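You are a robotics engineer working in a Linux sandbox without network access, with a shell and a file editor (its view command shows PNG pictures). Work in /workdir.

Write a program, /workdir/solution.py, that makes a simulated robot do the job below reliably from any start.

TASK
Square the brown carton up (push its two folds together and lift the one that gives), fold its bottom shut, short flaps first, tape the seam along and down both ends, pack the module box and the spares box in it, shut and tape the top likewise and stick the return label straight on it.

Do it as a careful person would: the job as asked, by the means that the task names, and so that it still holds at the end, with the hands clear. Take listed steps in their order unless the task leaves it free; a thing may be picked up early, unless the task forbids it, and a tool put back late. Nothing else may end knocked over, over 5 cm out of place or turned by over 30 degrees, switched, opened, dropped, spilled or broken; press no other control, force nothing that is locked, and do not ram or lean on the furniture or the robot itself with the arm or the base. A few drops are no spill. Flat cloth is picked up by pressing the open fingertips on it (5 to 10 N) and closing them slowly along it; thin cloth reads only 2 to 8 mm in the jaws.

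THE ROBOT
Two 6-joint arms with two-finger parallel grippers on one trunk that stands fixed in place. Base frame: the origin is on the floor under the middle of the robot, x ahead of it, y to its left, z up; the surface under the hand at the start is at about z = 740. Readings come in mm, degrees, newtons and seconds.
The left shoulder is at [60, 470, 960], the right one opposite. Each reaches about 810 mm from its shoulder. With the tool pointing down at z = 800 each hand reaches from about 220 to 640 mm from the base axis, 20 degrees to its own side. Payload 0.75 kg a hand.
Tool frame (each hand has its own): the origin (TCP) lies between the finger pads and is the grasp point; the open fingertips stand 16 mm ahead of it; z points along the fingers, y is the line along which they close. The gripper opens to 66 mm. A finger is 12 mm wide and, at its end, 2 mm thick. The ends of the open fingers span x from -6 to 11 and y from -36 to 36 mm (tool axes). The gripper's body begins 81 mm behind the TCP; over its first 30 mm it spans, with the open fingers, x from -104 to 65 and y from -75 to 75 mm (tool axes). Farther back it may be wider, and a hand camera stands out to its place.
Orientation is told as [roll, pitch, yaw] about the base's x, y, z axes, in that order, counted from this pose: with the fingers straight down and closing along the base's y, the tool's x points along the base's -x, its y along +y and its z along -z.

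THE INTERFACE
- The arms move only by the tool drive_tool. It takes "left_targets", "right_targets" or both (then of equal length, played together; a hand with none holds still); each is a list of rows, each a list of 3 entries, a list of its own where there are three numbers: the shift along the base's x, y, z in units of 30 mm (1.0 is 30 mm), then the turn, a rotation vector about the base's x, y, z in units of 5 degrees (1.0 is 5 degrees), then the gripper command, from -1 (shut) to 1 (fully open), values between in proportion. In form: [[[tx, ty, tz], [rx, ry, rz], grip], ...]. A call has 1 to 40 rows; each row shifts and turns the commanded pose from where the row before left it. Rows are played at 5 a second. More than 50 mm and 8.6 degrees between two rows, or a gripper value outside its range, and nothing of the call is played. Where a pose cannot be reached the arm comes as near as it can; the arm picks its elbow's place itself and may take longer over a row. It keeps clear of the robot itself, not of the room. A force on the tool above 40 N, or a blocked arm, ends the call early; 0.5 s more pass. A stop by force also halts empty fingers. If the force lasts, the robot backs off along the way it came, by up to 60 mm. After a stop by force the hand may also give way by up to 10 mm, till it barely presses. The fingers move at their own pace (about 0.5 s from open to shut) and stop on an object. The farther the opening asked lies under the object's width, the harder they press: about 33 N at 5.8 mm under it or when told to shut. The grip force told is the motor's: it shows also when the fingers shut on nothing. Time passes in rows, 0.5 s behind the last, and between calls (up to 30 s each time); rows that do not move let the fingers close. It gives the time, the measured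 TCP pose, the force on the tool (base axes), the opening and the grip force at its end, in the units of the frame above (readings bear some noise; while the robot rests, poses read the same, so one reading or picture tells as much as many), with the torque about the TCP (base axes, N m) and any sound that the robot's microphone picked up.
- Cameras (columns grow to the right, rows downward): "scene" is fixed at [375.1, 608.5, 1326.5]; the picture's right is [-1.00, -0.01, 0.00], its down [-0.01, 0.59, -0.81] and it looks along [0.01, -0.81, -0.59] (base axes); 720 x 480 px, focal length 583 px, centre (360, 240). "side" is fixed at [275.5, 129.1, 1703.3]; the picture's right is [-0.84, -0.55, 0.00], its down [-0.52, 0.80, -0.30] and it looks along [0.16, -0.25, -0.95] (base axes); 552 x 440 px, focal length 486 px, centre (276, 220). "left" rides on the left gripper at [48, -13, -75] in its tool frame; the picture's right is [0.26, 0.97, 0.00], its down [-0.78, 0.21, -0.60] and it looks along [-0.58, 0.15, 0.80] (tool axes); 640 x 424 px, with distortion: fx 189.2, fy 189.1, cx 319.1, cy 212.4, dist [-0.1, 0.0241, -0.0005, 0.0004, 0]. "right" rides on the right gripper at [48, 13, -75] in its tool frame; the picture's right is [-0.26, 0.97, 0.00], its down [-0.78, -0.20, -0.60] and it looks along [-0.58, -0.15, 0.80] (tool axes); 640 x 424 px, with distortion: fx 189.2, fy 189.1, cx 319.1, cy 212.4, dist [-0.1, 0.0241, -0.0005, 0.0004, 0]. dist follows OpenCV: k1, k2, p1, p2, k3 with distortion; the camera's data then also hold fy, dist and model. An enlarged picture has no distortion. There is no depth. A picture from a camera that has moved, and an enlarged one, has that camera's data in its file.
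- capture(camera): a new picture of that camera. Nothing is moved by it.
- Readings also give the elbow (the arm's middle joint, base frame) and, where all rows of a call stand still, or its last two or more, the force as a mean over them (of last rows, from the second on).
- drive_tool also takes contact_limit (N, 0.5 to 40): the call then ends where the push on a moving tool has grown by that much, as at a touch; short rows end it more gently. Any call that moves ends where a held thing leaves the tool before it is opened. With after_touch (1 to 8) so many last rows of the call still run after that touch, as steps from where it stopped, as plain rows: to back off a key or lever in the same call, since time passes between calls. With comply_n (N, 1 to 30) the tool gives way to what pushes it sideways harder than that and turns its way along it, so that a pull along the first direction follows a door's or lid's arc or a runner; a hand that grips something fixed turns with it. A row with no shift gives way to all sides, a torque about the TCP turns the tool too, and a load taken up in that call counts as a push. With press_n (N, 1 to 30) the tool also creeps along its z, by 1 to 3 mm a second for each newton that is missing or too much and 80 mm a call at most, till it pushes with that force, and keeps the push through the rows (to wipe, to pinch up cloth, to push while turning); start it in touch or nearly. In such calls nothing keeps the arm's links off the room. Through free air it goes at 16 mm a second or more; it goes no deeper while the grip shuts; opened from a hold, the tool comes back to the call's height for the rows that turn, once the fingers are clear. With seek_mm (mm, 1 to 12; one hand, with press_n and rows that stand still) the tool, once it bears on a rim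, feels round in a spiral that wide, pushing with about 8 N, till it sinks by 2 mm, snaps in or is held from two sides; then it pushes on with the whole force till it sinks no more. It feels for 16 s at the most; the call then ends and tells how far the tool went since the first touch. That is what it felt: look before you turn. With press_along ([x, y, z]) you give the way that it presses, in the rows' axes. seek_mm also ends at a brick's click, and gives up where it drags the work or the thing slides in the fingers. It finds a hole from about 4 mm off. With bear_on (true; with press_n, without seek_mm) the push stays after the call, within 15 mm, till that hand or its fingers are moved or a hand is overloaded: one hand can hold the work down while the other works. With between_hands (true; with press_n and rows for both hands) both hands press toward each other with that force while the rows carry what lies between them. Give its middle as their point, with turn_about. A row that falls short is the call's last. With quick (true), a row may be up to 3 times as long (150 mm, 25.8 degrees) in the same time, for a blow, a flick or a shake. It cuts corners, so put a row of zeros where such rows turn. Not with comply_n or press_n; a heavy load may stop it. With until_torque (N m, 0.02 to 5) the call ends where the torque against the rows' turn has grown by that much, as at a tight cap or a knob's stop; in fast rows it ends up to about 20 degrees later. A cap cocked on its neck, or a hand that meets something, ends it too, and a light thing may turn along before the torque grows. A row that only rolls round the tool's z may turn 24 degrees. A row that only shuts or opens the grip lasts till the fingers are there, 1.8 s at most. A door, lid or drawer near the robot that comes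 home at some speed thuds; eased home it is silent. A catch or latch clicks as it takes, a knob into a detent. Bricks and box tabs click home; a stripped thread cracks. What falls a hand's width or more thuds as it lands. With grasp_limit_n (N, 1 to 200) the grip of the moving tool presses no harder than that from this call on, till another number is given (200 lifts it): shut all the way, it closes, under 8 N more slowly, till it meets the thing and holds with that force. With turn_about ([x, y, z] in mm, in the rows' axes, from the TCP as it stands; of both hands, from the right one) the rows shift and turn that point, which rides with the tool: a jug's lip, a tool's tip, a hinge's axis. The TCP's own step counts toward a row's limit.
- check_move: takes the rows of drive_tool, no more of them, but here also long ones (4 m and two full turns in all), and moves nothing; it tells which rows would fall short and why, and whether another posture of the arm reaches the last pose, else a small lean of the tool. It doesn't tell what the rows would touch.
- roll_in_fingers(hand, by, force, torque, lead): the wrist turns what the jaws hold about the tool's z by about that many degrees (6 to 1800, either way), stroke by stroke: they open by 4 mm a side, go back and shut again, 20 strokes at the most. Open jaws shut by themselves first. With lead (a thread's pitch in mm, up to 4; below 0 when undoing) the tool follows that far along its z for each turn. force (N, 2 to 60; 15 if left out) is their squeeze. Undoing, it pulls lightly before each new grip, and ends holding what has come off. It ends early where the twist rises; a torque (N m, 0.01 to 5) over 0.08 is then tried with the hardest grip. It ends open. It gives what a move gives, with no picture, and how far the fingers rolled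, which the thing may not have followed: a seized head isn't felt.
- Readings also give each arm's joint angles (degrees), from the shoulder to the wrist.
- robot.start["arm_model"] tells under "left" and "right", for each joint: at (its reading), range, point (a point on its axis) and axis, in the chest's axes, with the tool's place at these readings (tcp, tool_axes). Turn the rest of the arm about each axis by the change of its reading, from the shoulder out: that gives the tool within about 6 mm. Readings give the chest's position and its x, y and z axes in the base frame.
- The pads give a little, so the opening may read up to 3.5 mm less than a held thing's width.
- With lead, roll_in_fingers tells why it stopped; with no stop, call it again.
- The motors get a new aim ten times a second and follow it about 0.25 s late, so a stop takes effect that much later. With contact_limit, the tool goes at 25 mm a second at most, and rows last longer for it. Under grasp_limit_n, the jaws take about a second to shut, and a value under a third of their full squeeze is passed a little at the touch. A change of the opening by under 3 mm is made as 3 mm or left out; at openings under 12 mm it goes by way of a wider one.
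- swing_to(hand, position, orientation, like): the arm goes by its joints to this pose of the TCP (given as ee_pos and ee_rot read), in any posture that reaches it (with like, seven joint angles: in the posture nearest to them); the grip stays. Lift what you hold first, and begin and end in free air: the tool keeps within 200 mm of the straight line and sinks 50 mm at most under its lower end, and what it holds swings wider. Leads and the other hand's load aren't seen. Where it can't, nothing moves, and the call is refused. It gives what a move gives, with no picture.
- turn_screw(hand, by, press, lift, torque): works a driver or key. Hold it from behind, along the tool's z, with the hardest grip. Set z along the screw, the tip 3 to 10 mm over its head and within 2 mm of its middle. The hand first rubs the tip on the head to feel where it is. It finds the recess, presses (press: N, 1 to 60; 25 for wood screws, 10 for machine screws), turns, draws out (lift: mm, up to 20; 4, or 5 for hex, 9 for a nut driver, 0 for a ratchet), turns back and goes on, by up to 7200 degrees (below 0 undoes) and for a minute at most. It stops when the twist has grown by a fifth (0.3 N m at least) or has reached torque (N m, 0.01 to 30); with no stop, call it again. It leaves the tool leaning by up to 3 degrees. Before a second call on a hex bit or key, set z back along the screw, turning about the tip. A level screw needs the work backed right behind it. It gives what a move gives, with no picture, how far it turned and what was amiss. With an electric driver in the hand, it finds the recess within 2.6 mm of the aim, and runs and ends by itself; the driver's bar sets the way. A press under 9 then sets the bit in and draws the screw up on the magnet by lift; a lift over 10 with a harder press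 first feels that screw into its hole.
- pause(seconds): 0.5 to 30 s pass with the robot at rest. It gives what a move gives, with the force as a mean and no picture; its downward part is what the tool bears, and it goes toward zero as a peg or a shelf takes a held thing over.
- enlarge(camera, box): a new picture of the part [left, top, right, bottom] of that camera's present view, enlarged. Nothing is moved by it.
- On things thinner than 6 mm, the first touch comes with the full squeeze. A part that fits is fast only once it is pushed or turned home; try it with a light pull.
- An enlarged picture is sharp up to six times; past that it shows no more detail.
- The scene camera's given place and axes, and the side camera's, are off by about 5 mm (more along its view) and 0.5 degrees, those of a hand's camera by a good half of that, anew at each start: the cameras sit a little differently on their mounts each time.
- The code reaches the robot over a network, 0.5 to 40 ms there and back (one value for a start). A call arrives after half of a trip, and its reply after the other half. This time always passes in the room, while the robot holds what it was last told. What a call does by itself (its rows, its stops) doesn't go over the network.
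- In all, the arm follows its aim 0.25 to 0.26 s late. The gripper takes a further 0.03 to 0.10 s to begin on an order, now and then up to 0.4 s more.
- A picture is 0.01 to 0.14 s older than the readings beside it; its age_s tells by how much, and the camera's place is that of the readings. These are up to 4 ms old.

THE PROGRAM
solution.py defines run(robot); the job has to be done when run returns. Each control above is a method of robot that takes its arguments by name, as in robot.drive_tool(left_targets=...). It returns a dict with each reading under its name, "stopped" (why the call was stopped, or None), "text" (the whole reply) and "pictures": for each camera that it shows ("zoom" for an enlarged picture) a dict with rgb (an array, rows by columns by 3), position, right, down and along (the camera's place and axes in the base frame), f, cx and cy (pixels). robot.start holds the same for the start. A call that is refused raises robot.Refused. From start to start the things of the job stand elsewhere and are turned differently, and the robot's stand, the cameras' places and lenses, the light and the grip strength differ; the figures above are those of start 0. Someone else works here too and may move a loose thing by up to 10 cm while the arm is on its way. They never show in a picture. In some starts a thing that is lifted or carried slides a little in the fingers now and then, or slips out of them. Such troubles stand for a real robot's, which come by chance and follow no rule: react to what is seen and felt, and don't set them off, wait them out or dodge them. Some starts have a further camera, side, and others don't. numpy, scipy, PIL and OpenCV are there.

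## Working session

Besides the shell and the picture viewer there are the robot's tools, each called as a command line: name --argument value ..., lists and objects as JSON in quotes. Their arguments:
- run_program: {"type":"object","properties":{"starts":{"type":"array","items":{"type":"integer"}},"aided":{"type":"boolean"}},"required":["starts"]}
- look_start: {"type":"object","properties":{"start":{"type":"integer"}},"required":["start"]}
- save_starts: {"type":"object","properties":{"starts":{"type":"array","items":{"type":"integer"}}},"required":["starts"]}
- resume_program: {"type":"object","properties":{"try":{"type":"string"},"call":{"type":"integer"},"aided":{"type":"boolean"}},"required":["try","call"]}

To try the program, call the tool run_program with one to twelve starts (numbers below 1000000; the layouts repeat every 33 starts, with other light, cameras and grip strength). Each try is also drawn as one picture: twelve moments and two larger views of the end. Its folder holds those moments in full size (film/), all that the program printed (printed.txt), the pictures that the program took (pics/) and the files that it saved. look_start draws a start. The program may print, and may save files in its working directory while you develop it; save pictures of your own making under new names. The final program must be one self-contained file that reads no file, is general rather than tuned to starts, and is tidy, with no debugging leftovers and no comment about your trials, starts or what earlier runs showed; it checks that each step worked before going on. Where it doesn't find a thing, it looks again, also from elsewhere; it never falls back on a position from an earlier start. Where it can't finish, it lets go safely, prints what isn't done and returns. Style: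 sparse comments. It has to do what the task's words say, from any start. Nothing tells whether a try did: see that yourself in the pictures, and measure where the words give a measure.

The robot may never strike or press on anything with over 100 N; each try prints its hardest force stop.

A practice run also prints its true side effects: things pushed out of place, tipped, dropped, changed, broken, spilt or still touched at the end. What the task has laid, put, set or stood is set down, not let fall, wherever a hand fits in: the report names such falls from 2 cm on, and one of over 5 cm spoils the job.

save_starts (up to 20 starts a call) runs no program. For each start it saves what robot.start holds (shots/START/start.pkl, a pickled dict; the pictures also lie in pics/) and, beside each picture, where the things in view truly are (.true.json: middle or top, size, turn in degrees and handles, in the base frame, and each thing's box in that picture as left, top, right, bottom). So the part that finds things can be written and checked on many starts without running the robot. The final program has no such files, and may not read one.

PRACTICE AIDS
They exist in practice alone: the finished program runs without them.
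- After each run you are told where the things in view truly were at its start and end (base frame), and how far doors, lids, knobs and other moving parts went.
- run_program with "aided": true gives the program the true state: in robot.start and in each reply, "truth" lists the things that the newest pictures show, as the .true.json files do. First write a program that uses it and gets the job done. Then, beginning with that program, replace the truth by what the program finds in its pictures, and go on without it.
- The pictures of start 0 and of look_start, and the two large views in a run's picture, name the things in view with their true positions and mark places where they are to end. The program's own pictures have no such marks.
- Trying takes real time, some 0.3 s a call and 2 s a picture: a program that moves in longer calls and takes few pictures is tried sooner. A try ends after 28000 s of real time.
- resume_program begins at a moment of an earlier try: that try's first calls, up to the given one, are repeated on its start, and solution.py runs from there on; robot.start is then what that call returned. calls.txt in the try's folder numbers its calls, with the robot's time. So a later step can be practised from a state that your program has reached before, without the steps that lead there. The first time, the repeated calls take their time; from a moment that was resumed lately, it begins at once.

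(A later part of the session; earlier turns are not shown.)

```bash
cd /workdir; wc -l src/*.py; cat src/ways.py
```

```text
   242 src/arm.py
   192 src/base.py
   151 src/hook.py
   541 src/job.py
   130 src/know.py
   124 src/plan.py
   209 src/see.py
   187 src/shape.py
    24 src/t_sv.py
    90 src/view.py
   206 src/ways.py
  2096 total

# ---------------------------------------------------------------- the ways of the hands

def bearing(h, p): return np.degrees(np.arctan2(*(A(p)[:2] - SHOULDER[h][:2])[::-1]))
def spare(ways): return min(ease(h, way)[0] for h, way in ways.items())


def easiest(h, ways, enough=12, room=None, avoid=None):
    """The first way with enough to spare in the joints, and to the room and the points to avoid; or else the best."""
    best = -999, None
    for way in ways:
        score = ease(h, way)[0]
        if room and score > best[0]:
            score = min(score, room(hand_cloud(way)).min() - 5)
        if avoid is not None and score > max(best[0], 0):
            score = min(score, gap(avoid, swept(h, way)) / 4)
        best = max(best, (score, way), key=lambda pair: pair[0])
        if best[0] > enough:
            break
    return best[1]


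def dragging(C0, C1, room, high=0):
    """Two fingertips press the carton flat and slide it from C0 to C1."""
    path, ways = [blend(C0, C1, s) for s in np.linspace(0, 1, 7)], {}
    for h, points in (('left', ([-45, -20, 12], [-45, 35, 12], [-82, -95, 11])), ('right', ([175, 0, 13], [175, 70, 12]))):
        tools = [tool(p, bearing(h, at(path[3], p)) - yaw_of(path[3]) + aside, tilt)
                 for p in points for aside in (0, 25, -25) for tilt in (15, 30, 42)]
        ways[h] = easiest(h, ([up(C0 @ T, 70 + high)] + [C @ T for C in path] + [up(C1 @ T, 60 + high)] for T in tools), 24, room)
    return ways


OVERBEND = 135  # folded card springs back, so the walls are taken well past square


def at_left_fold(C, x, z, tilt=45): return C @ tool([x, -25, z], 0, tilt, 90)
def at_right_fold(C, x, z, tilt=26): return C @ tool([x, -25, z], 180, tilt, -90)
def right_fold(a): return A([100 + 140 * cd(a), 0, 3.5 + 140 * sd(a)])
def closing(C, a): return C[:3, :3] @ unit([-100, 0, 3.5] - right_fold(a))


def lifting(C, a):
    """The fingertips in the groove of the right fold, with the walls at the angle a."""
    x, _, z = right_fold(a) + 2 * A([cd(a / 2), 0, sd(a / 2)])
    return at_right_fold(C, x, z, np.interp(a, [0, 40, 80, 120], [26, 50, 50, 35]))


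def arc(C, a0, a1): return [lifting(C, a) for a in np.linspace(a0, a1, int(abs(a1 - a0) / 5) + 2)[1:]]


def squaring(C):
    left = (-120, 90), (-110, 0), (-100, 0), (-115, 8), (-125, 40, 40), (-210, 190, 30)
    return {'left': [at_left_fold(C, *p) for p in left],
            'right': [at_right_fold(C, 262, 90), at_right_fold(C, 250, 0), *(lifting(C, a) for a in (0, 40, 80, 120, OVERBEND))]}


def standing(tube, station):
    """The right hand pinches the upper wall of the lying tube and stands the tube on end; also the tube's poses."""
    M, E, a = tube.middle(), up(place(station), 120), tube.x[3]
    tipped = M @ tf([0, -73, -120], rx(-8)) @ tf([0, 73, 120])
    path = [up(blend(tipped, E, s), np.interp(s, [0, 0.3, 0.7, 1], [20, 55, 45, 15])) for s in np.linspace(0, 1, 11)] + [E]

    def pinch(depth, askew=0):
        return tf([70 * cd(a), 70 * sd(a) + 1.75, 120], rx(-askew)) @ tf([0, askew, 16 - depth], DOWN)

    way = [up(M @ pinch(-20, 18), 60), M @ pinch(-12, 18), M @ pinch(50, 18)] + [T @ pinch(88) for T in [tipped, *path, up(E, 105)]]
    return easiest('right', ([T @ tf(R=rz(roll)) for T in way] for roll in (0, 180))), path


def lookouts(h, p):
    """Poses from which that hand's camera sees p, from its own side."""
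    return ([eye(p, far, bearing(h, p) + SIGN[h] * aside, tilt)]
            for far in (330, 400, 470) for tilt in (40, 50, 30, 60) for aside in (0, 15, -15, 30, -30))


DIAGONAL = unit([89.4, -59.4, 0])


def fork(M, h, tilt, out=0.0):
    """Open fingers astride one of the two upright edges on the carton's DIAGONAL."""
    head = 45 + 90 * SIGN[h]
    return M @ tool(SIGN[h] * A([103.5, -73.5, 0]) + (33 - out - 6 * abs(cd(tilt))) * rz(head)[:, 0], head, tilt, 180)


def flipping(x0, x1, sense):
    """Both hands turn the carton over about its diagonal, from the place x0 to x1; also the carton's poses."""
    swerve = wrap(x1[2] - x0[2] + 67.2, 180)

    def pose(s, z):
        x = A(x0[:2]) + s * (A(x1[:2]) - x0[:2])
        return tf([*x, BENCH + z], rz(x0[2] + s * swerve) @ rv(sense * 180 * s * DIAGONAL)), 90 - 35 * cd(180 * s)

    over = [pose(s, np.interp(s, [0, 0.15, 0.7, 1], [167, 220, 220, 160])) for s in np.linspace(0, 1, 19)]
    path = [pose(0, 97), pose(0, 147), *over, pose(1, 90), pose(1, 70)]
    first, last = path[0][0], path[-1][0]
    return {h: [up(fork(first, h, 55, 45), 60), fork(first, h, 55, 35)] + [fork(M, h, tilt) for M, tilt in path]
            + [fork(last, h, 125, 35), up(fork(last, h, 125, 35), 100)] for h in HANDS}, [M for M, _ in path]


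def on_flap(U, side, a, x, tilt=0, roll=0, r=45):
    """Fingers astride a long flap that is folded in by a."""
    return U @ tf([0, 71.75 * side, 0], rx(side * a)) @ tool([x, 0, r], 0, tilt, roll)


def creasing(U, a):
    """The left hand pinches its long flap by the end, clear of the other one, and bends it in from the angle a."""
    def way(tilt, end):
        angles = *np.linspace(a, max(a, 42), 7), *np.linspace(max(a, 42), end, 4)[1:]
        poses = [on_flap(U, 1, b, -78, tilt, 0, 39) for b in angles]
        return [up(back(poses[0], 60), 10), *poses]

    return easiest('left', (way(*grip) for grip in ((64, 56), (70, 57), (58, 53), (48, 47))), 8)


def sliding(tube, station, h):
    """That hand takes a long flap, from above or by its end if the flaps lean in, and draws the carton to the station."""
    U, V = tube.rim(), tube.rim([*station, 90])
    path = [U] + [up(blend(U, V, s), 3) for s in np.linspace(0, 1, 7)] + [V]
    x, tilts = (0, (0, -15, 15, -30, 30)) if max(tube.x[[4, 6]]) < 35 else (78, (-62, -50, -70))
    grips = (on_flap(np.eye(4), side, tube.x[5 + side], SIGN[h] * x, SIGN[h] * tilt, roll)
             for side in (-SIGN[h], SIGN[h]) for tilt in tilts for roll in (0, 180))
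    return {h: easiest(h, ([back(U @ G, 60)] + [T @ G for T in path] for G in grips))}


def spreading(tube):
    def way(side, *grip):
        poses = [on_flap(tube.rim(), side, a, *grip) for a in np.linspace(tube.x[5 + side], -60, 7)]
        return [back(poses[0], 60), *poses]

    left = easiest('left', (way(1, x, tilt, 0, 52) for x, tilt in ((-50, 35), (-50, 45), (-40, 25))), 8)
    return {'left': left, 'right': easiest('right', (way(-1, 25, tilt, roll) for tilt in (-15, -30, -22) for roll in (0, 180)), 8)}


def over_flap(a, r):
    """How far inward and up from its crease a fingertip lies on a flap that is folded in by a."""
    return r * sd(a) - 3.5 * cd(a), r * cd(a) + 3.5 * sd(a)


def short_left(U, a):
    i, z = over_flap(a, np.interp(a, [60, 105], [55, 38]))
    return U @ tool([i - 103.75, -38, z - 4], 0, np.interp(a, [0, 90], [35, 42]), 90)


def short_right(U, a):
    i, z = over_flap(a, 55)
    return U @ tf([68.75 - i, -3, z + 12], axes(-EZ, -EX))


def on_both_short(U): return U @ tf([0, -10, -4], axes(-EZ, -EX))
def on_both_long(U): return U @ tool([-55, 0, 5], 0, 40)


def long_flap(U, h, side, a):
    i, z = over_flap(a, np.interp(a, [20, 90], [57, 45]))
    y = side * (71.75 + np.interp(a, [-30, 0, 30], [18, 7, 2]) - i)
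    return U @ (tool([-60, y, z], -30, 45) if h == 'left' else tool([10, y, z], 150, 25, 180))


def carrying(thing, P, Q, high, turn, tilt):
    """Take a box at P from above and set it down at Q."""
    G = tf(R=rz(turn)) @ tool([-15 + 1.3 * tilt, 0, thing.size[2] - 16], 0, tilt)
    return [up(P @ G, 75), up(P @ G, 28), P @ G, up(P @ G, BENCH + high - P[2, 3]), up(Q @ G, BENCH + high - Q[2, 3]), Q @ G]


GUN_GRIP = tf([-44, -17, 26], ry(-43) @ rz(180) @ DOWN)
TAPE_PASS = (150, 0, 25), (116, -45, 35), (116, 14, 30), (0, 14, 0), (-112, 14, -45), (-116, -60, -58), (-140, -60, -30), (-140, 50, -25)


def reaching_gun(G):
    grips = [G @ tf(GUN_GRIP[:3, 3], rz(askew) @ GUN_GRIP[:3, :3]) for askew in (0, 3, -3, 6, -6)]
    return easiest('right', ([up(T, 55) @ tf(R=ry(pitch)), up(T, 28), T] for pitch in (8, 0) for T in grips), 5)


def rolling(U, x, z, lean):
    """The gun's pose with its roller at x, z in the plane of the seam."""
    R = rz(180) @ ry(-lean) @ np.column_stack([-EZ, -EX, EY])
    return U @ tf([x, 0, z], R) @ tf(-ROLLER - [0, 0, 29])


def on_label(P, y, z, hold, tilt=68): return P @ tool([0, y, z], 90 + hold[0], tilt, hold[1])
def over_label(Q, y, z): return Q @ tool([0, y, z], -90, 25)
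def label_place(U): return U @ tf([0, -33, 1.75], rz(-90))


def label_grip(hold):
    """The label's pose in the tool's frame; it droops from the fingertips."""
    return inv(on_label(np.eye(4), 0, 0, hold, 90)) @ tf(R=rx(-10)) @ tf([0, 35, 0])


def peeling(P, hold):
    return [on_label(P, y, z, hold) for y, z in ((-100, 60), (-70, 8), (-35, 0), (-36, 12), (-45, 50), (-100, 110))]


def laying(Q, hold):
    """The label's far edge is set down first, and the label is lowered about it."""
    way = [on_label(Q, 50 - 85 * cd(a), 85 * sd(a) + 1, hold, 62 + a / 5) for a in (30, 25, 20, 15, 10, 6)]
    return [up(way[0], 52), *way]


def label_hold(P, Q):
    """How the left hand best takes the label from P to Q: how far askew, and which finger on top."""
    def score(hold):
        (a, flipped), (b, still) = ease('left', peeling(P, hold)), ease('left', laying(Q, hold))
        return min(a, b, 8) + 4 * (flipped == still)

    return max([(askew, roll) for askew in (0, -10, 10, -20, 20) for roll in (90, -90)], key=score)
```

```bash
cd /workdir; cat src/job.py
```

```text
# ---------------------------------------------------------------- the job

SLACK = np.zeros(3)


def part(ways, i, j=None): return {h: way[i:j] for h, way in ways.items()}


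class Job(Watcher):
    def __init__(self, robot):
        super().__init__(robot)
        self.label, self.held, self.hold, self.attempt = return_label(), None, None, 0
        self.pushes = 0

    def grasp(self, h, thing, plan, width, weight, idle=None, **limit):
        """Take a thing; the way that plan() gives comes down to the grasp in its third pose."""
        arm, way = self.arm[h], self.approach(thing, lambda: {h: plan()}, idle)[h]
        self.move(h, way[1], hold=1)
        self.settle(h, within=2)
        self.confirm(thing)
        self.move(h, way[2], step=8, hold=1)
        if norm(arm.miss()) > 7:
            raise Trouble(f'the fingers do not get down round the {thing.name}')
        self.move(h, grip=-1, rows=6, **limit)
        if abs(arm.width() - width) > 4:
            raise Trouble(f'the {thing.name} is not between the fingers')
        self.held = h, thing, way[:3]
        self.away.append(thing)
        arm.bear(weight, at(inv(way[2]) @ thing.pose(), cloud(thing.local, 40)))
        self.move(h, way[1::-1], step=12, hold=1)
        return way

    def set_down(self, T):
        h, thing, _ = self.held
        arm = self.arm[h]
        self.move(h, up(T, 18), step=15)
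        arm.bear()
        self.move(h, T, step=5, hold=1)
        if not arm.gripping() or arm.miss()[2] > 12:
            raise Trouble(f'the {thing.name} does not come down in its place')
        self.move(h, grip=min(1, arm.width() / 33 - 0.15), rows=4, grasp_limit_n=200)
        self.held = None
        self.away.remove(thing)
        self.move(h, up(T, 60), step=15)

    def put_back(self):
        h, _, way = self.held
        self.enter(**{h: way})
        self.set_down(way[2])

    def carry(self, h, thing, Q, target=None):
        """Bring a box to the pose Q, which rides with the thing `target` if there is one."""
        def plan():
            found = plan_carry(h, thing, Q, self.room(thing))
            if not found:
                raise Trouble(f'the {thing.name} is out of reach')
            return found

        self.move(h, grip=1)
        way = self.grasp(h, thing, plan, thing.size[1] - 1, 1.5, other(h), grasp_limit_n=18)
        grip = inv(way[2]) @ thing.pose()
        Q = way[5] @ grip
        self.move(h, way[3:5], step=20, hold=1)
        if target:
            Q = inv(target.pose()) @ Q
            self.locate(target, self.looks())
            Q = target.pose() @ Q
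        T = Q @ inv(self.in_hand(h, thing, grip, other(h)))
        self.move(h, up(T, max(way[4][2, 3] - T[2, 3], 30)))
        self.settle(h, within=2)
        self.set_down(T)
        thing.x = A([*Q[:2, 3], yaw_of(Q)])
        self.move(h, up(T, max(way[4][2, 3] - T[2, 3], 60)))

    def park(self, thing, keep_out, wanted=None):
        h, Q = plan_parking(thing, self.room(thing), keep_out, self.front, wanted)
        self.carry(h, thing, Q)
        self.find(thing)

    def clear_away(self, clouds, later=()):
        """Set the boxes aside that lie in the way of these clouds of points."""
        zone = Room(footprint(*clouds), [])
        for thing in self.boxes:
            if thing not in self.away and zone(at(thing.pose(), cloud(thing.local, 10))).min() < 12:
                self.park(thing, footprint(*clouds, *later))

    def drag(self, x):
        high = 140 * sd(self.wall_angle() - 1.5)
        self.go(gl=-1, gr=-1)
        ways = self.approach(self.carton, lambda: dragging(self.carton.pose(), place(x), self.room(self.carton), high))
        self.go(**{h: up(way[1], 14) for h, way in ways.items()}, step=15)
        self.go(**part(ways, 1, 2), step=6)
        self.go(fl=-5 * EZ, fr=-5 * EZ, rows=2, hold=1)
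        ways = {h: [up(T, self.arm[h].miss()[2]) for T in way[1:-1]] for h, way in ways.items()}
        self.go(**part(ways, 0, 1), **{'f' + h[0]: 2.5 * unit(tip(way[-1]) - tip(way[-2])) - 5 * EZ for h, way in ways.items()}, rows=2)
        self.go(**part(ways, 1), step=12, hold=1)
        self.go(**{h: up(arm.pose(), 60 + high) for h, arm in self.arm.items()}, fl=SLACK, fr=SLACK)
        self.carton = flat_carton(x)
        self.review()

    def make_room(self):
        for slack in (0, 2, 4, 6, 8):
            room, flat = self.room(self.carton, *self.boxes), flat_carton(self.carton.x[:3])
            plan = plan_squaring(flat, self.boxes, room, self.front, self.station, slack)
            if plan:
                x, clouds = plan
                tube = Tube('inverted', self.station, 90, [90] * 4)
                self.clear_away(clouds, flip_clouds(tube, *plan_flip(tube, room, self.front)))
                if (x == flat.x).all():
                    return
                self.drag(x)
        raise Trouble('there is no room to square the carton up')

    def wall_angle(self): return 1.5 if self.carton.state == 'flat' else self.carton.x[3]

    def square_up(self):
        if self.wall_angle() > 81 - self.attempt:
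            return
        if self.wall_angle() < 15 or spare(squaring(self.carton.pose())) < 2:
            self.make_room()
        carton, planned, a = self.carton, self.carton.x, self.wall_angle()
        self.go(gl=-1, gr=-1)
        self.approach(carton, lambda: squaring(carton.pose()))
        if norm(carton.x[:3] - planned[:3]) > 25:
            raise Trouble('the carton has moved')
        L, R = self.touch_folds(a)
        self.lift_fold(L, R, self.push_folds(R, a))
        self.carton = Tube('lying', carton.x, 85)
        self.review()
        if self.wall_angle() <= 80 - self.attempt:
            raise Trouble('the walls do not stand square')

    def touch_folds(self, a):
        """Set a fingertip against each fold; returns the carton's pose as each hand feels it."""
        C = self.carton.pose()
        self.go(left=at_left_fold(C, -110, 28), right=at_right_fold(C, 254, 22))
        self.settle(*HANDS)
        self.confirm(self.carton)
        self.go(left=at_left_fold(C, -109, 5), right=at_right_fold(C, 254, 5), step=4, hold=1)
        L = up(C, self.feel('left') - BENCH - 1.5)
        self.go(left=at_left_fold(L, -109, 1), fl=-8 * EZ)
        R = up(C, self.feel('right') - BENCH + (0, 1.5, -1)[self.pushes % 3]) @ tf([-8, 0, 0])
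        self.go(right=[tf(d * C[:3, 0]) @ lifting(R, a) for d in (16, 11)], step=4 + a / 4, hold=1)
        self.settle('right', within=0.8)
        self.go(right=lifting(R, a), step=4, hold=1)
        self.pushes += 1
        return L, R

    def push_folds(self, R, a):
        """Raise the right fold a little and push till it gives; returns the angle of the walls then."""
        def span(): return norm(tip(self.left.pose()) - tip(self.right.pose()))

        ex, b = R[:3, 0], min(a + 22, 90)
        self.go(fl=7 * ex - 8 * EZ, fr=10 * closing(R, a), rows=6, hold=1)
        before = span()
        self.go(right=arc(R, a, b), fr=10 * closing(R, b), step=5, hold=1)
        for force in (14, 18, 22, 26):
            if span() > before - 5:
                self.go(fl=0.75 * force * ex - 8 * EZ, fr=force * closing(R, b), rows=3, hold=1)
        if span() > before - 5:
            self.go(right=lifting(R, a), fl=SLACK, fr=SLACK, step=8)
            raise Trouble('the folds do not give')
        return b

    def lift_fold(self, L, R, a):
        """From the upright on, the left hand is in the way, and the right one holds the carton by pressing down."""
        ex, b = R[:3, 0], min(a + 15, 92)
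        self.go(right=arc(R, a, b), fr=11 * closing(R, b), fl=7 * ex - 8 * EZ, step=8)
        self.go(right=arc(R, b, 95), fr=9 * closing(R, 95), fl=6 * ex - 8 * EZ, step=10, hold=1)
        self.go(fr=-6 * ex - 18 * EZ, rows=3, hold=1)
        self.go(left=squaring(L)['left'][3:], fl=SLACK)
        self.go(right=arc(R, 95, OVERBEND), fr=-16 * EZ, step=8, hold=2)
        for force in (20, 24, 28):
            if tip(self.right.pose())[2] > at(R, right_fold(OVERBEND))[2] + 4:
                self.go(fr=-force * EZ, rows=2, hold=2)
        self.go(right=arc(R, OVERBEND, 115), fr=SLACK, step=10)
        self.go(right=arc(up(R, 2), 115, 88), step=10)
        self.go(right=up(self.right.goal, 12), step=4)
        self.go(right=tf(50 * ex + 60 * EZ) @ self.right.goal)

    def stand(self):
        tube, arm = self.carton, self.right
        if tube.state == 'lying':
            self.clear_away([tube_cloud(tube, standing(tube, self.station)[1])])
            self.go(gr=1)
            way = self.approach(tube, lambda: {'right': standing(tube, self.station)[0]}, 'left')['right']
            self.go(right=way[1], step=15)
            self.settle('right')
            self.confirm(tube)
            self.go(right=way[2:4], step=12, hold=1)
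            self.pinch('right')
            arm.bear(1.1, at(inv(way[3]), [tube.middle()[:3, 3]]))
            self.go(right=way[4:-2], step=15, hold=1)
            arm.bear()
            self.go(right=way[-2], step=5, hold=1)
            self.go(gr=-0.3, rows=4)
            self.go(right=way[-1], step=15)
            self.carton = Tube('inverted', self.station, tube.x[3])
            self.find(self.carton)
        self.slide()

    def measure(self):
        if not self.locate(self.carton, self.looks()) and not self.attempt:
            raise Trouble('the carton is not where it should be')
        return self.carton.rim()

    def fold_short_flaps(self):
        """The right hand stays on both of them."""
        tube = self.carton

        def ways():
            U = tube.rim()
            return {'left': [up(short_left(U, -15), 70), short_left(U, -15), short_left(U, 105)],
                    'right': [up(short_right(U, -12), 50), short_right(U, -12), on_both_short(U)]}

        self.go(gl=-1, gr=1)
        way = self.approach(tube, ways)
        self.confirm(tube)
        self.go(**part(way, 1, 2))
        U = tube.rim()
        ex = U[:3, 0]
        self.go(left=short_left(U, 0), right=short_right(U, 0), step=8)
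        self.go(left=short_left(U, 15), right=short_right(U, 15), fl=4 * ex, fr=-4 * ex, step=5)
        self.go(left=[short_left(U, a) for a in range(30, 106, 15)], right=[short_right(U, a) for a in range(30, 106, 15)],
                fl=-5 * EZ, fr=-4 * EZ, step=10)
        self.go(right=on_both_short(U), step=6, hold=1)
        self.go(left=[short_left(U, 60), up(short_left(U, -15), 45)], fl=SLACK, fr=-10 * EZ, hold=1)
        tube.x[[3, 5, 7]] = 89, 100, 100
        if not self.locate(tube, self.looks()):
            raise Trouble('the short flaps have not gone in')

    def take_long_flap(self):
        """A twist bends the left flap over the short ones without pushing the carton away, and frees the right hand."""
        tube = self.carton
        U = tube.rim()
        way = creasing(U, min(tube.x[6], 57))
        self.enter(U[2, 3] + 20, left=way)
        self.go(gl=0.1 if tube.x[6] < 35 else -0.15, rows=2)
        self.go(left=way[1], step=15, hold=1)
        self.pinch('left')
        self.go(left=way[2:8], fl=-5 * EZ, turn=4, hold=1)
        if self.right.push.any():
            self.go(right=up(self.right.goal, 110), fr=SLACK, step=15)
        self.go(left=way[8:], turn=4, hold=1)
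        tube.x[5:] = 90, 57, 90

    def fold_long_flap(self, h):
        """The push is straight down, unless the other hand holds the carton."""
        tube, side, press = self.carton, -SIGN[h], self.arm[other(h)].push

        def on(a): return long_flap(tube.rim(), h, side, a)

        a = min(tube.x[5 + side], 75)
        self.move(h, grip=-1)
        self.enter(tube.rim()[2, 3] + 20, **{h: [back(on(a - 15), 65), on(a - 15), on(90)]})
        inward, a = -side * self.measure()[:3, 1] * press.any(), min(tube.x[5 + side], 75)
        self.move(h, on(a - 15))
        self.move(h, on(a), step=8)
        for b in (b for b in (-10, 15, 35, 52, 72, 90) if b > a + 5):
            force = min(1 + (b - a) / 4, 5 + b / 10) if b < 90 else 18
            self.move(h, on(b), push=force * (cd(b) * inward - sd(b) * EZ), step=6, hold=b // 90,
                      **{'f' + other(h)[0]: press - 0.7 * force * cd(b) * inward})
            if b > 70 and self.arm[h].miss()[2] > 8:
                raise Trouble('a long flap does not go down')
        if self.arm[h].miss()[2] < -9:
            raise Trouble('the hand has slipped off a long flap')
        tube.x[5 + side] = 90

    def fold_long_flaps(self):
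        """The left hand stays on both of them."""
        tube = self.carton
        self.fold_long_flap('right')
        if self.left.gripping():
            self.go(fl=SLACK)
            self.unpinch('left', grip=-0.35)
            self.go(left=up(self.left.goal, 45))
            tube.x[6] = 40
        self.fold_long_flap('left')
        U = tube.rim()
        one = self.left.goal
        self.go(left=up(one, 7), fl=SLACK, step=4)
        for share in (0.33, 0.67, 1):
            self.go(left=up(blend(one, on_both_long(U), share), 7), gl=2 * share - 1, step=8)
        self.go(left=on_both_long(U), fl=-14 * EZ, step=3, hold=1)
        self.go(right=up(self.right.goal, 100), fr=SLACK)
        tube.x[3:] = 90
        self.stand_by('right', tube)
        self.carton = self.likeliest(self.looks(), [tube, *variants(tube)]) or tube
        if min(self.carton.x[[4, 6]]) < 75 or self.left.miss()[2] > 10:
            raise Trouble('a long flap stands open')

    def tape(self):
        """Roll the tape up one end, along the seam and down the other end; tells whether it was heard to run so."""
        U = self.carton.rim()
        grip = self.in_hand('right', self.gun, inv(GUN_GRIP))

        def T(*p): return rolling(U, *p) @ inv(grip)
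        def aside(z): return U @ tool([-70, 55, z], -50, 45)

        self.enter(right=[T(*p) for p in TAPE_PASS])
        grip = self.in_hand('right', self.gun, grip, 'left', 'scene')
        ex, self.right.point = U[:3, 0], at(grip, ROLLER + [0, 0, 29])
        self.go(right=T(132, -37, 35))
        self.settle('right')
        self.go(right=T(115, -37, 35), step=5)
        self.listen()
        self.go(fr=-6 * ex, fl=4 * ex - 14 * EZ, rows=4, hold=1)
        self.go(right=T(115, -4, 35), step=6)
        self.go(right=T(114, 22, 30), fr=SLACK, fl=-14 * EZ, step=4)
        near = self.listen()
        self.go(right=[T(92, 22, 22), T(90, 12, 20)], step=6)
        self.go(fr=-7 * EZ, rows=3, hold=1)
        self.go(right=T(25, 12, 10), fr=-2 * ex - 7 * EZ, step=8, hold=1)
        self.go(left=up(self.left.goal, 30), fl=SLACK, step=10)
        self.go(left=aside(35), gl=0)
        self.go(left=aside(3.5), step=8)
        self.go(fl=-16 * EZ, rows=3, hold=1)
        self.go(right=[T(-50, 12, -20), T(-90, 12, -44)], step=8, hold=1)
        self.go(right=[T(-112, 15, -50), T(-124, 3, -55), T(-124, -14, -58)], fr=SLACK, fl=-3 * ex - 16 * EZ, step=5, hold=1)
        along = self.listen()
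        self.go(right=T(-115, -14, -58), fr=6 * ex, rows=4, hold=1)
        self.go(right=T(-115, -45, -58), step=5, hold=1)
        self.go(right=T(-140, -45, -58), fr=SLACK, step=8)
        far = self.listen()
        self.right.point = TIP
        self.go(right=[T(-140, 50, -25), T(0, 70, 0)])
        return all('rip' in sound for sound in (near, along, far)) and ('snap' not in along or self.carton.taped)

    def seal(self):
        if max(self.carton.x[[4, 6]]) < 75:
            self.slide()
            if max(self.carton.x[[4, 6]]) < 41:
                self.fold_short_flaps()
            self.take_long_flap()
        self.fold_long_flaps()
        self.go(gr=0.5)
        self.grasp('right', self.gun, lambda: reaching_gun(self.gun.pose()), 21, 4.5)
        whole = self.tape()
        self.put_back()
        self.go(left=up(self.left.goal, 15), fl=SLACK, step=5)
        self.go(left=up(self.left.goal, 45), gl=1)
        self.review()
        if min(self.carton.x[[4, 6]]) < 78:
            raise Trouble('the tape does not hold the flaps')
        self.carton = Tube(self.carton.state, self.carton.x, 90, [90] * 4, taped=True)
        if not whole:
            raise Trouble('the tape has not run from end to end')

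    def turn_over(self):
        tube = self.carton
        if tube.state == 'upright':
            return
        x, sense = plan_flip(tube, self.room(tube, *self.boxes), self.front)
        self.clear_away(flip_clouds(tube, x, sense))
        self.go(gl=1, gr=1)
        ways = self.approach(tube, lambda: flipping(tube.x, x, sense)[0])
        path = flipping(tube.x, x, sense)[1]

        def squeeze(i, force=7): return {'f' + h[0]: -SIGN[h] * force * path[i][:3, :3] @ DIAGONAL for h in HANDS}

        self.go(**part(ways, 1, 2))
        self.settle(*HANDS)
        self.confirm(tube)
        self.go(**part(ways, 2, 3), step=6)
        self.go(**squeeze(0), rows=4, hold=1)
        self.go(**part(ways, 3, 5), step=15)
        self.go(**part(ways, 5, 14), **squeeze(11))
        self.go(**part(ways, 14, -3), **squeeze(-1), hold=1)
        self.go(**part(ways, -3, -2), step=6, hold=1)
        self.carton = Tube('upright', x)
        self.go(**squeeze(0, 0), rows=3)
        self.go(**part(ways, -2, -1), step=10)
        self.go(**part(ways, -1))
        self.find(self.carton)

    def pinch(self, *hands):
        self.go(**{'g' + h[0]: -1 for h in hands}, rows=4)
        if not all(1 < self.arm[h].width() < 6 for h in hands):
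            raise Trouble('the card is not between the fingers')

    def unpinch(self, *hands, grip=0.1):
        self.go(**{'g' + h[0]: grip for h in hands}, rows=3)
        self.go(**{h: back(self.arm[h].goal, 60) for h in hands})

    def slide(self):
        """Draw the open carton to the station, if it is not there."""
        tube = self.carton
        for _ in range(3):
            tube.face(self.station[2])
            wide = max(tube.x[[4, 6]]) < 35
            if norm(tube.x[:2] - self.station[:2]) < (22 if wide else 32) and abs(tube.x[2] - self.station[2]) < (9 if wide else 12):
                return
            self.clear_away([tube_cloud(tube, [tube.middle(), tube.middle([*self.station, 90])])])
            h = max(HANDS, key=lambda h: min(spare(sliding(tube, self.station, h)), 10) + (h == 'right') * (3 if wide else -3))
            self.move(h, grip=0.2 if wide else -0.1)
            way = self.approach(tube, lambda: sliding(tube, self.station, h), other(h))[h]
            self.move(h, way[1], step=15, hold=1)
            self.pinch(h)
            self.move(h, way[2:], step=20, hold=1)
            tube.x[:3] = self.station
            self.unpinch(h, grip=0.1 if wide else -0.35)
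            self.find(tube)
        raise Trouble('the carton does not come along')

    def spread(self):
        """Bend both long flaps outward."""
        tube = self.carton
        self.go(gl=0.2, gr=0.2)
        ways = self.approach(tube, lambda: spreading(tube))
        self.go(**part(ways, 1, 2), step=15, hold=1)
        self.pinch(*HANDS)
        self.go(**part(ways, 2), hold=1)
        self.go(**{h: way[-2:-5:-1] for h, way in ways.items()})
        tube.x[[4, 6]] = -27
        self.unpinch(*HANDS)
        self.find(tube)

    def open_up(self):
        self.slide()
        self.spread()
        self.slide()

    def pack(self, thing):
        tube = self.carton
        Q = up(tube.pose(), 7 + sum(t.size[2] for t in self.boxes if t in self.away))

        def plan(P=None, margin=0): return plan_carry('right', thing, Q, self.room(thing), P, margin)

        self.find(thing)
        if (np.abs(at(inv(Q), thing.pose()[:3, 3]))[:2] > [100, 70]).any():
            if not plan():
                self.park(thing, 0 * self.unknown, plan)
            self.carry('right', thing, Q, tube)
        self.away.append(thing)

    def peel(self):
        feeder = self.feeder
        self.find(feeder)
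        hold = label_hold(up(feeder.pose(), 75), label_place(self.carton.rim()))
        self.go(gl=-0.2)
        way = self.approach(feeder, lambda: {'left': peeling(up(feeder.pose(), 75), hold)}, 'right')['left']
        self.go(left=way[1])
        self.settle('left')
        self.confirm(feeder)
        self.go(left=way[2], step=8, hold=1)
        self.go(gl=-1, rows=4)
        self.go(left=way[3], step=4, hold=1)
        self.go(left=way[4], step=6, hold=1)
        self.go(left=way[5], step=15, hold=1)
        paper = at(feeder.pose(), np.insert(border(0, (50, 84)), 2, 75, axis=1))[None]
        if np.median([(v.shows(paper) @ colours('white', 'grey')).mean() for v in self.looks()]) > 0.7:
            raise Trouble('the label has stayed on the feeder')
        self.hold = hold

    def pat(self, Q, *places):
        self.go(gr=0.1)
        self.enter(Q[2, 3], right=[over_label(Q, places[0], 60), over_label(Q, places[-1], 0)])
        for y in places:
            self.go(right=over_label(Q, y, 15), step=15)
            self.go(right=over_label(Q, y, 3), step=6)
            self.go(fr=-6 * EZ, rows=2, hold=1)
            self.go(right=up(self.right.goal, 12), fr=SLACK)

    def lay_label(self):
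        tube, hold, grip = self.carton, self.hold, label_grip(self.hold)
        self.left.bear(0, at(grip, cloud(self.label.local, 30)))
        way = self.approach(tube, lambda: {'left': laying(label_place(tube.rim()), hold)}, 'right')['left']
        self.left.bear()
        Q = label_place(tube.rim())
        self.go(left=up(way[1], 14))
        slip = grip @ inv(self.in_hand('left', self.label, grip, 'right', 'scene'))
        self.go(left=up(way[1], 14) @ slip)
        self.settle('left')
        self.go(left=[T @ slip for T in way[1:]], step=4, hold=1)
        self.pat(Q, 40, 15)
        self.hold = None
        self.go(left=on_label(Q, -35, 14, hold, 62) @ slip, gl=-0.6, rows=4)
        self.go(left=on_label(Q, -70, 14, hold, 62) @ slip, step=5, hold=1)
        self.go(left=on_label(Q, -120, 80, hold, 62))

    def stick(self):
        tube = self.carton
        if self.hold:
            self.lay_label()
        Q = label_place(tube.rim())
        self.pat(Q, -10, -30, -44)
        self.go(right=over_label(Q, -44, 90))
        self.find(tube)
        label = return_label(Q[2, 3] + 0.5 - BENCH, [*Q[:2, 3], yaw_of(Q)])
        if not self.locate(label, self.looks(), 80):
            raise Trouble('the label is not to be seen on the carton')
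        if abs(wrap(label.x[2] - tube.x[2], 90)) > 6:
            print('Not done: the label is not straight')

    def let_go(self):
        """Release what is pinched, draw the hands back, and put back what has been taken up."""
        keep = self.held[0] if self.held else 'left' if self.hold else None
        pressing = [h for h, arm in self.arm.items() if arm.goal[2, 2] < -0.6 and not arm.gripping()]
        for h, arm in self.arm.items():
            arm.relax()
            arm.point = TIP
            if h != keep or self.held and not arm.gripping():
                arm.bear()
            if h != keep and arm.gripping():
                self.move(h, grip=min(1, arm.width() / 33 - 0.3), rows=3, grasp_limit_n=200)
        for h, arm in self.arm.items():
            with suppress(Trouble):
                away = EZ if h in pressing else np.maximum(-arm.goal[:3, 2], [-1, -1, 0.5])
                self.move(h, tf(50 * away) @ arm.goal, step=12, hold=1)
        if self.held and self.arm[keep].gripping():
            self.put_back()
        elif self.held:
            self.move(keep, grip=1, grasp_limit_n=200)
            self.away.remove(self.held[1])
            self.held = None

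    def steps(self):
        return [('finding the things', self.survey), ('squaring the carton up', self.square_up), ('standing it on end', self.stand),
                ('shutting and taping its bottom', self.seal), ('turning it over', self.turn_over), ('spreading its flaps', self.open_up),
                *((f'packing the {thing.name}', lambda thing=thing: self.pack(thing)) for thing in self.boxes),
                ('shutting and taping its top', self.seal), ('peeling the label off', self.peel), ('sticking it on', self.stick)]


def run(robot):
    job = Job(robot)
    steps = job.steps()
    for i, (what, step) in enumerate(steps):
        for job.attempt in range(6):
            try:
                if job.attempt and i:
                    job.review()
                step()
                break
            except Trouble as why:
                print(f'Trouble with {what}: {why}')
                with suppress(Trouble):
                    job.let_go()
        else:
            print('Not done:', ', '.join(what for what, _ in steps[i:]))
            return
```

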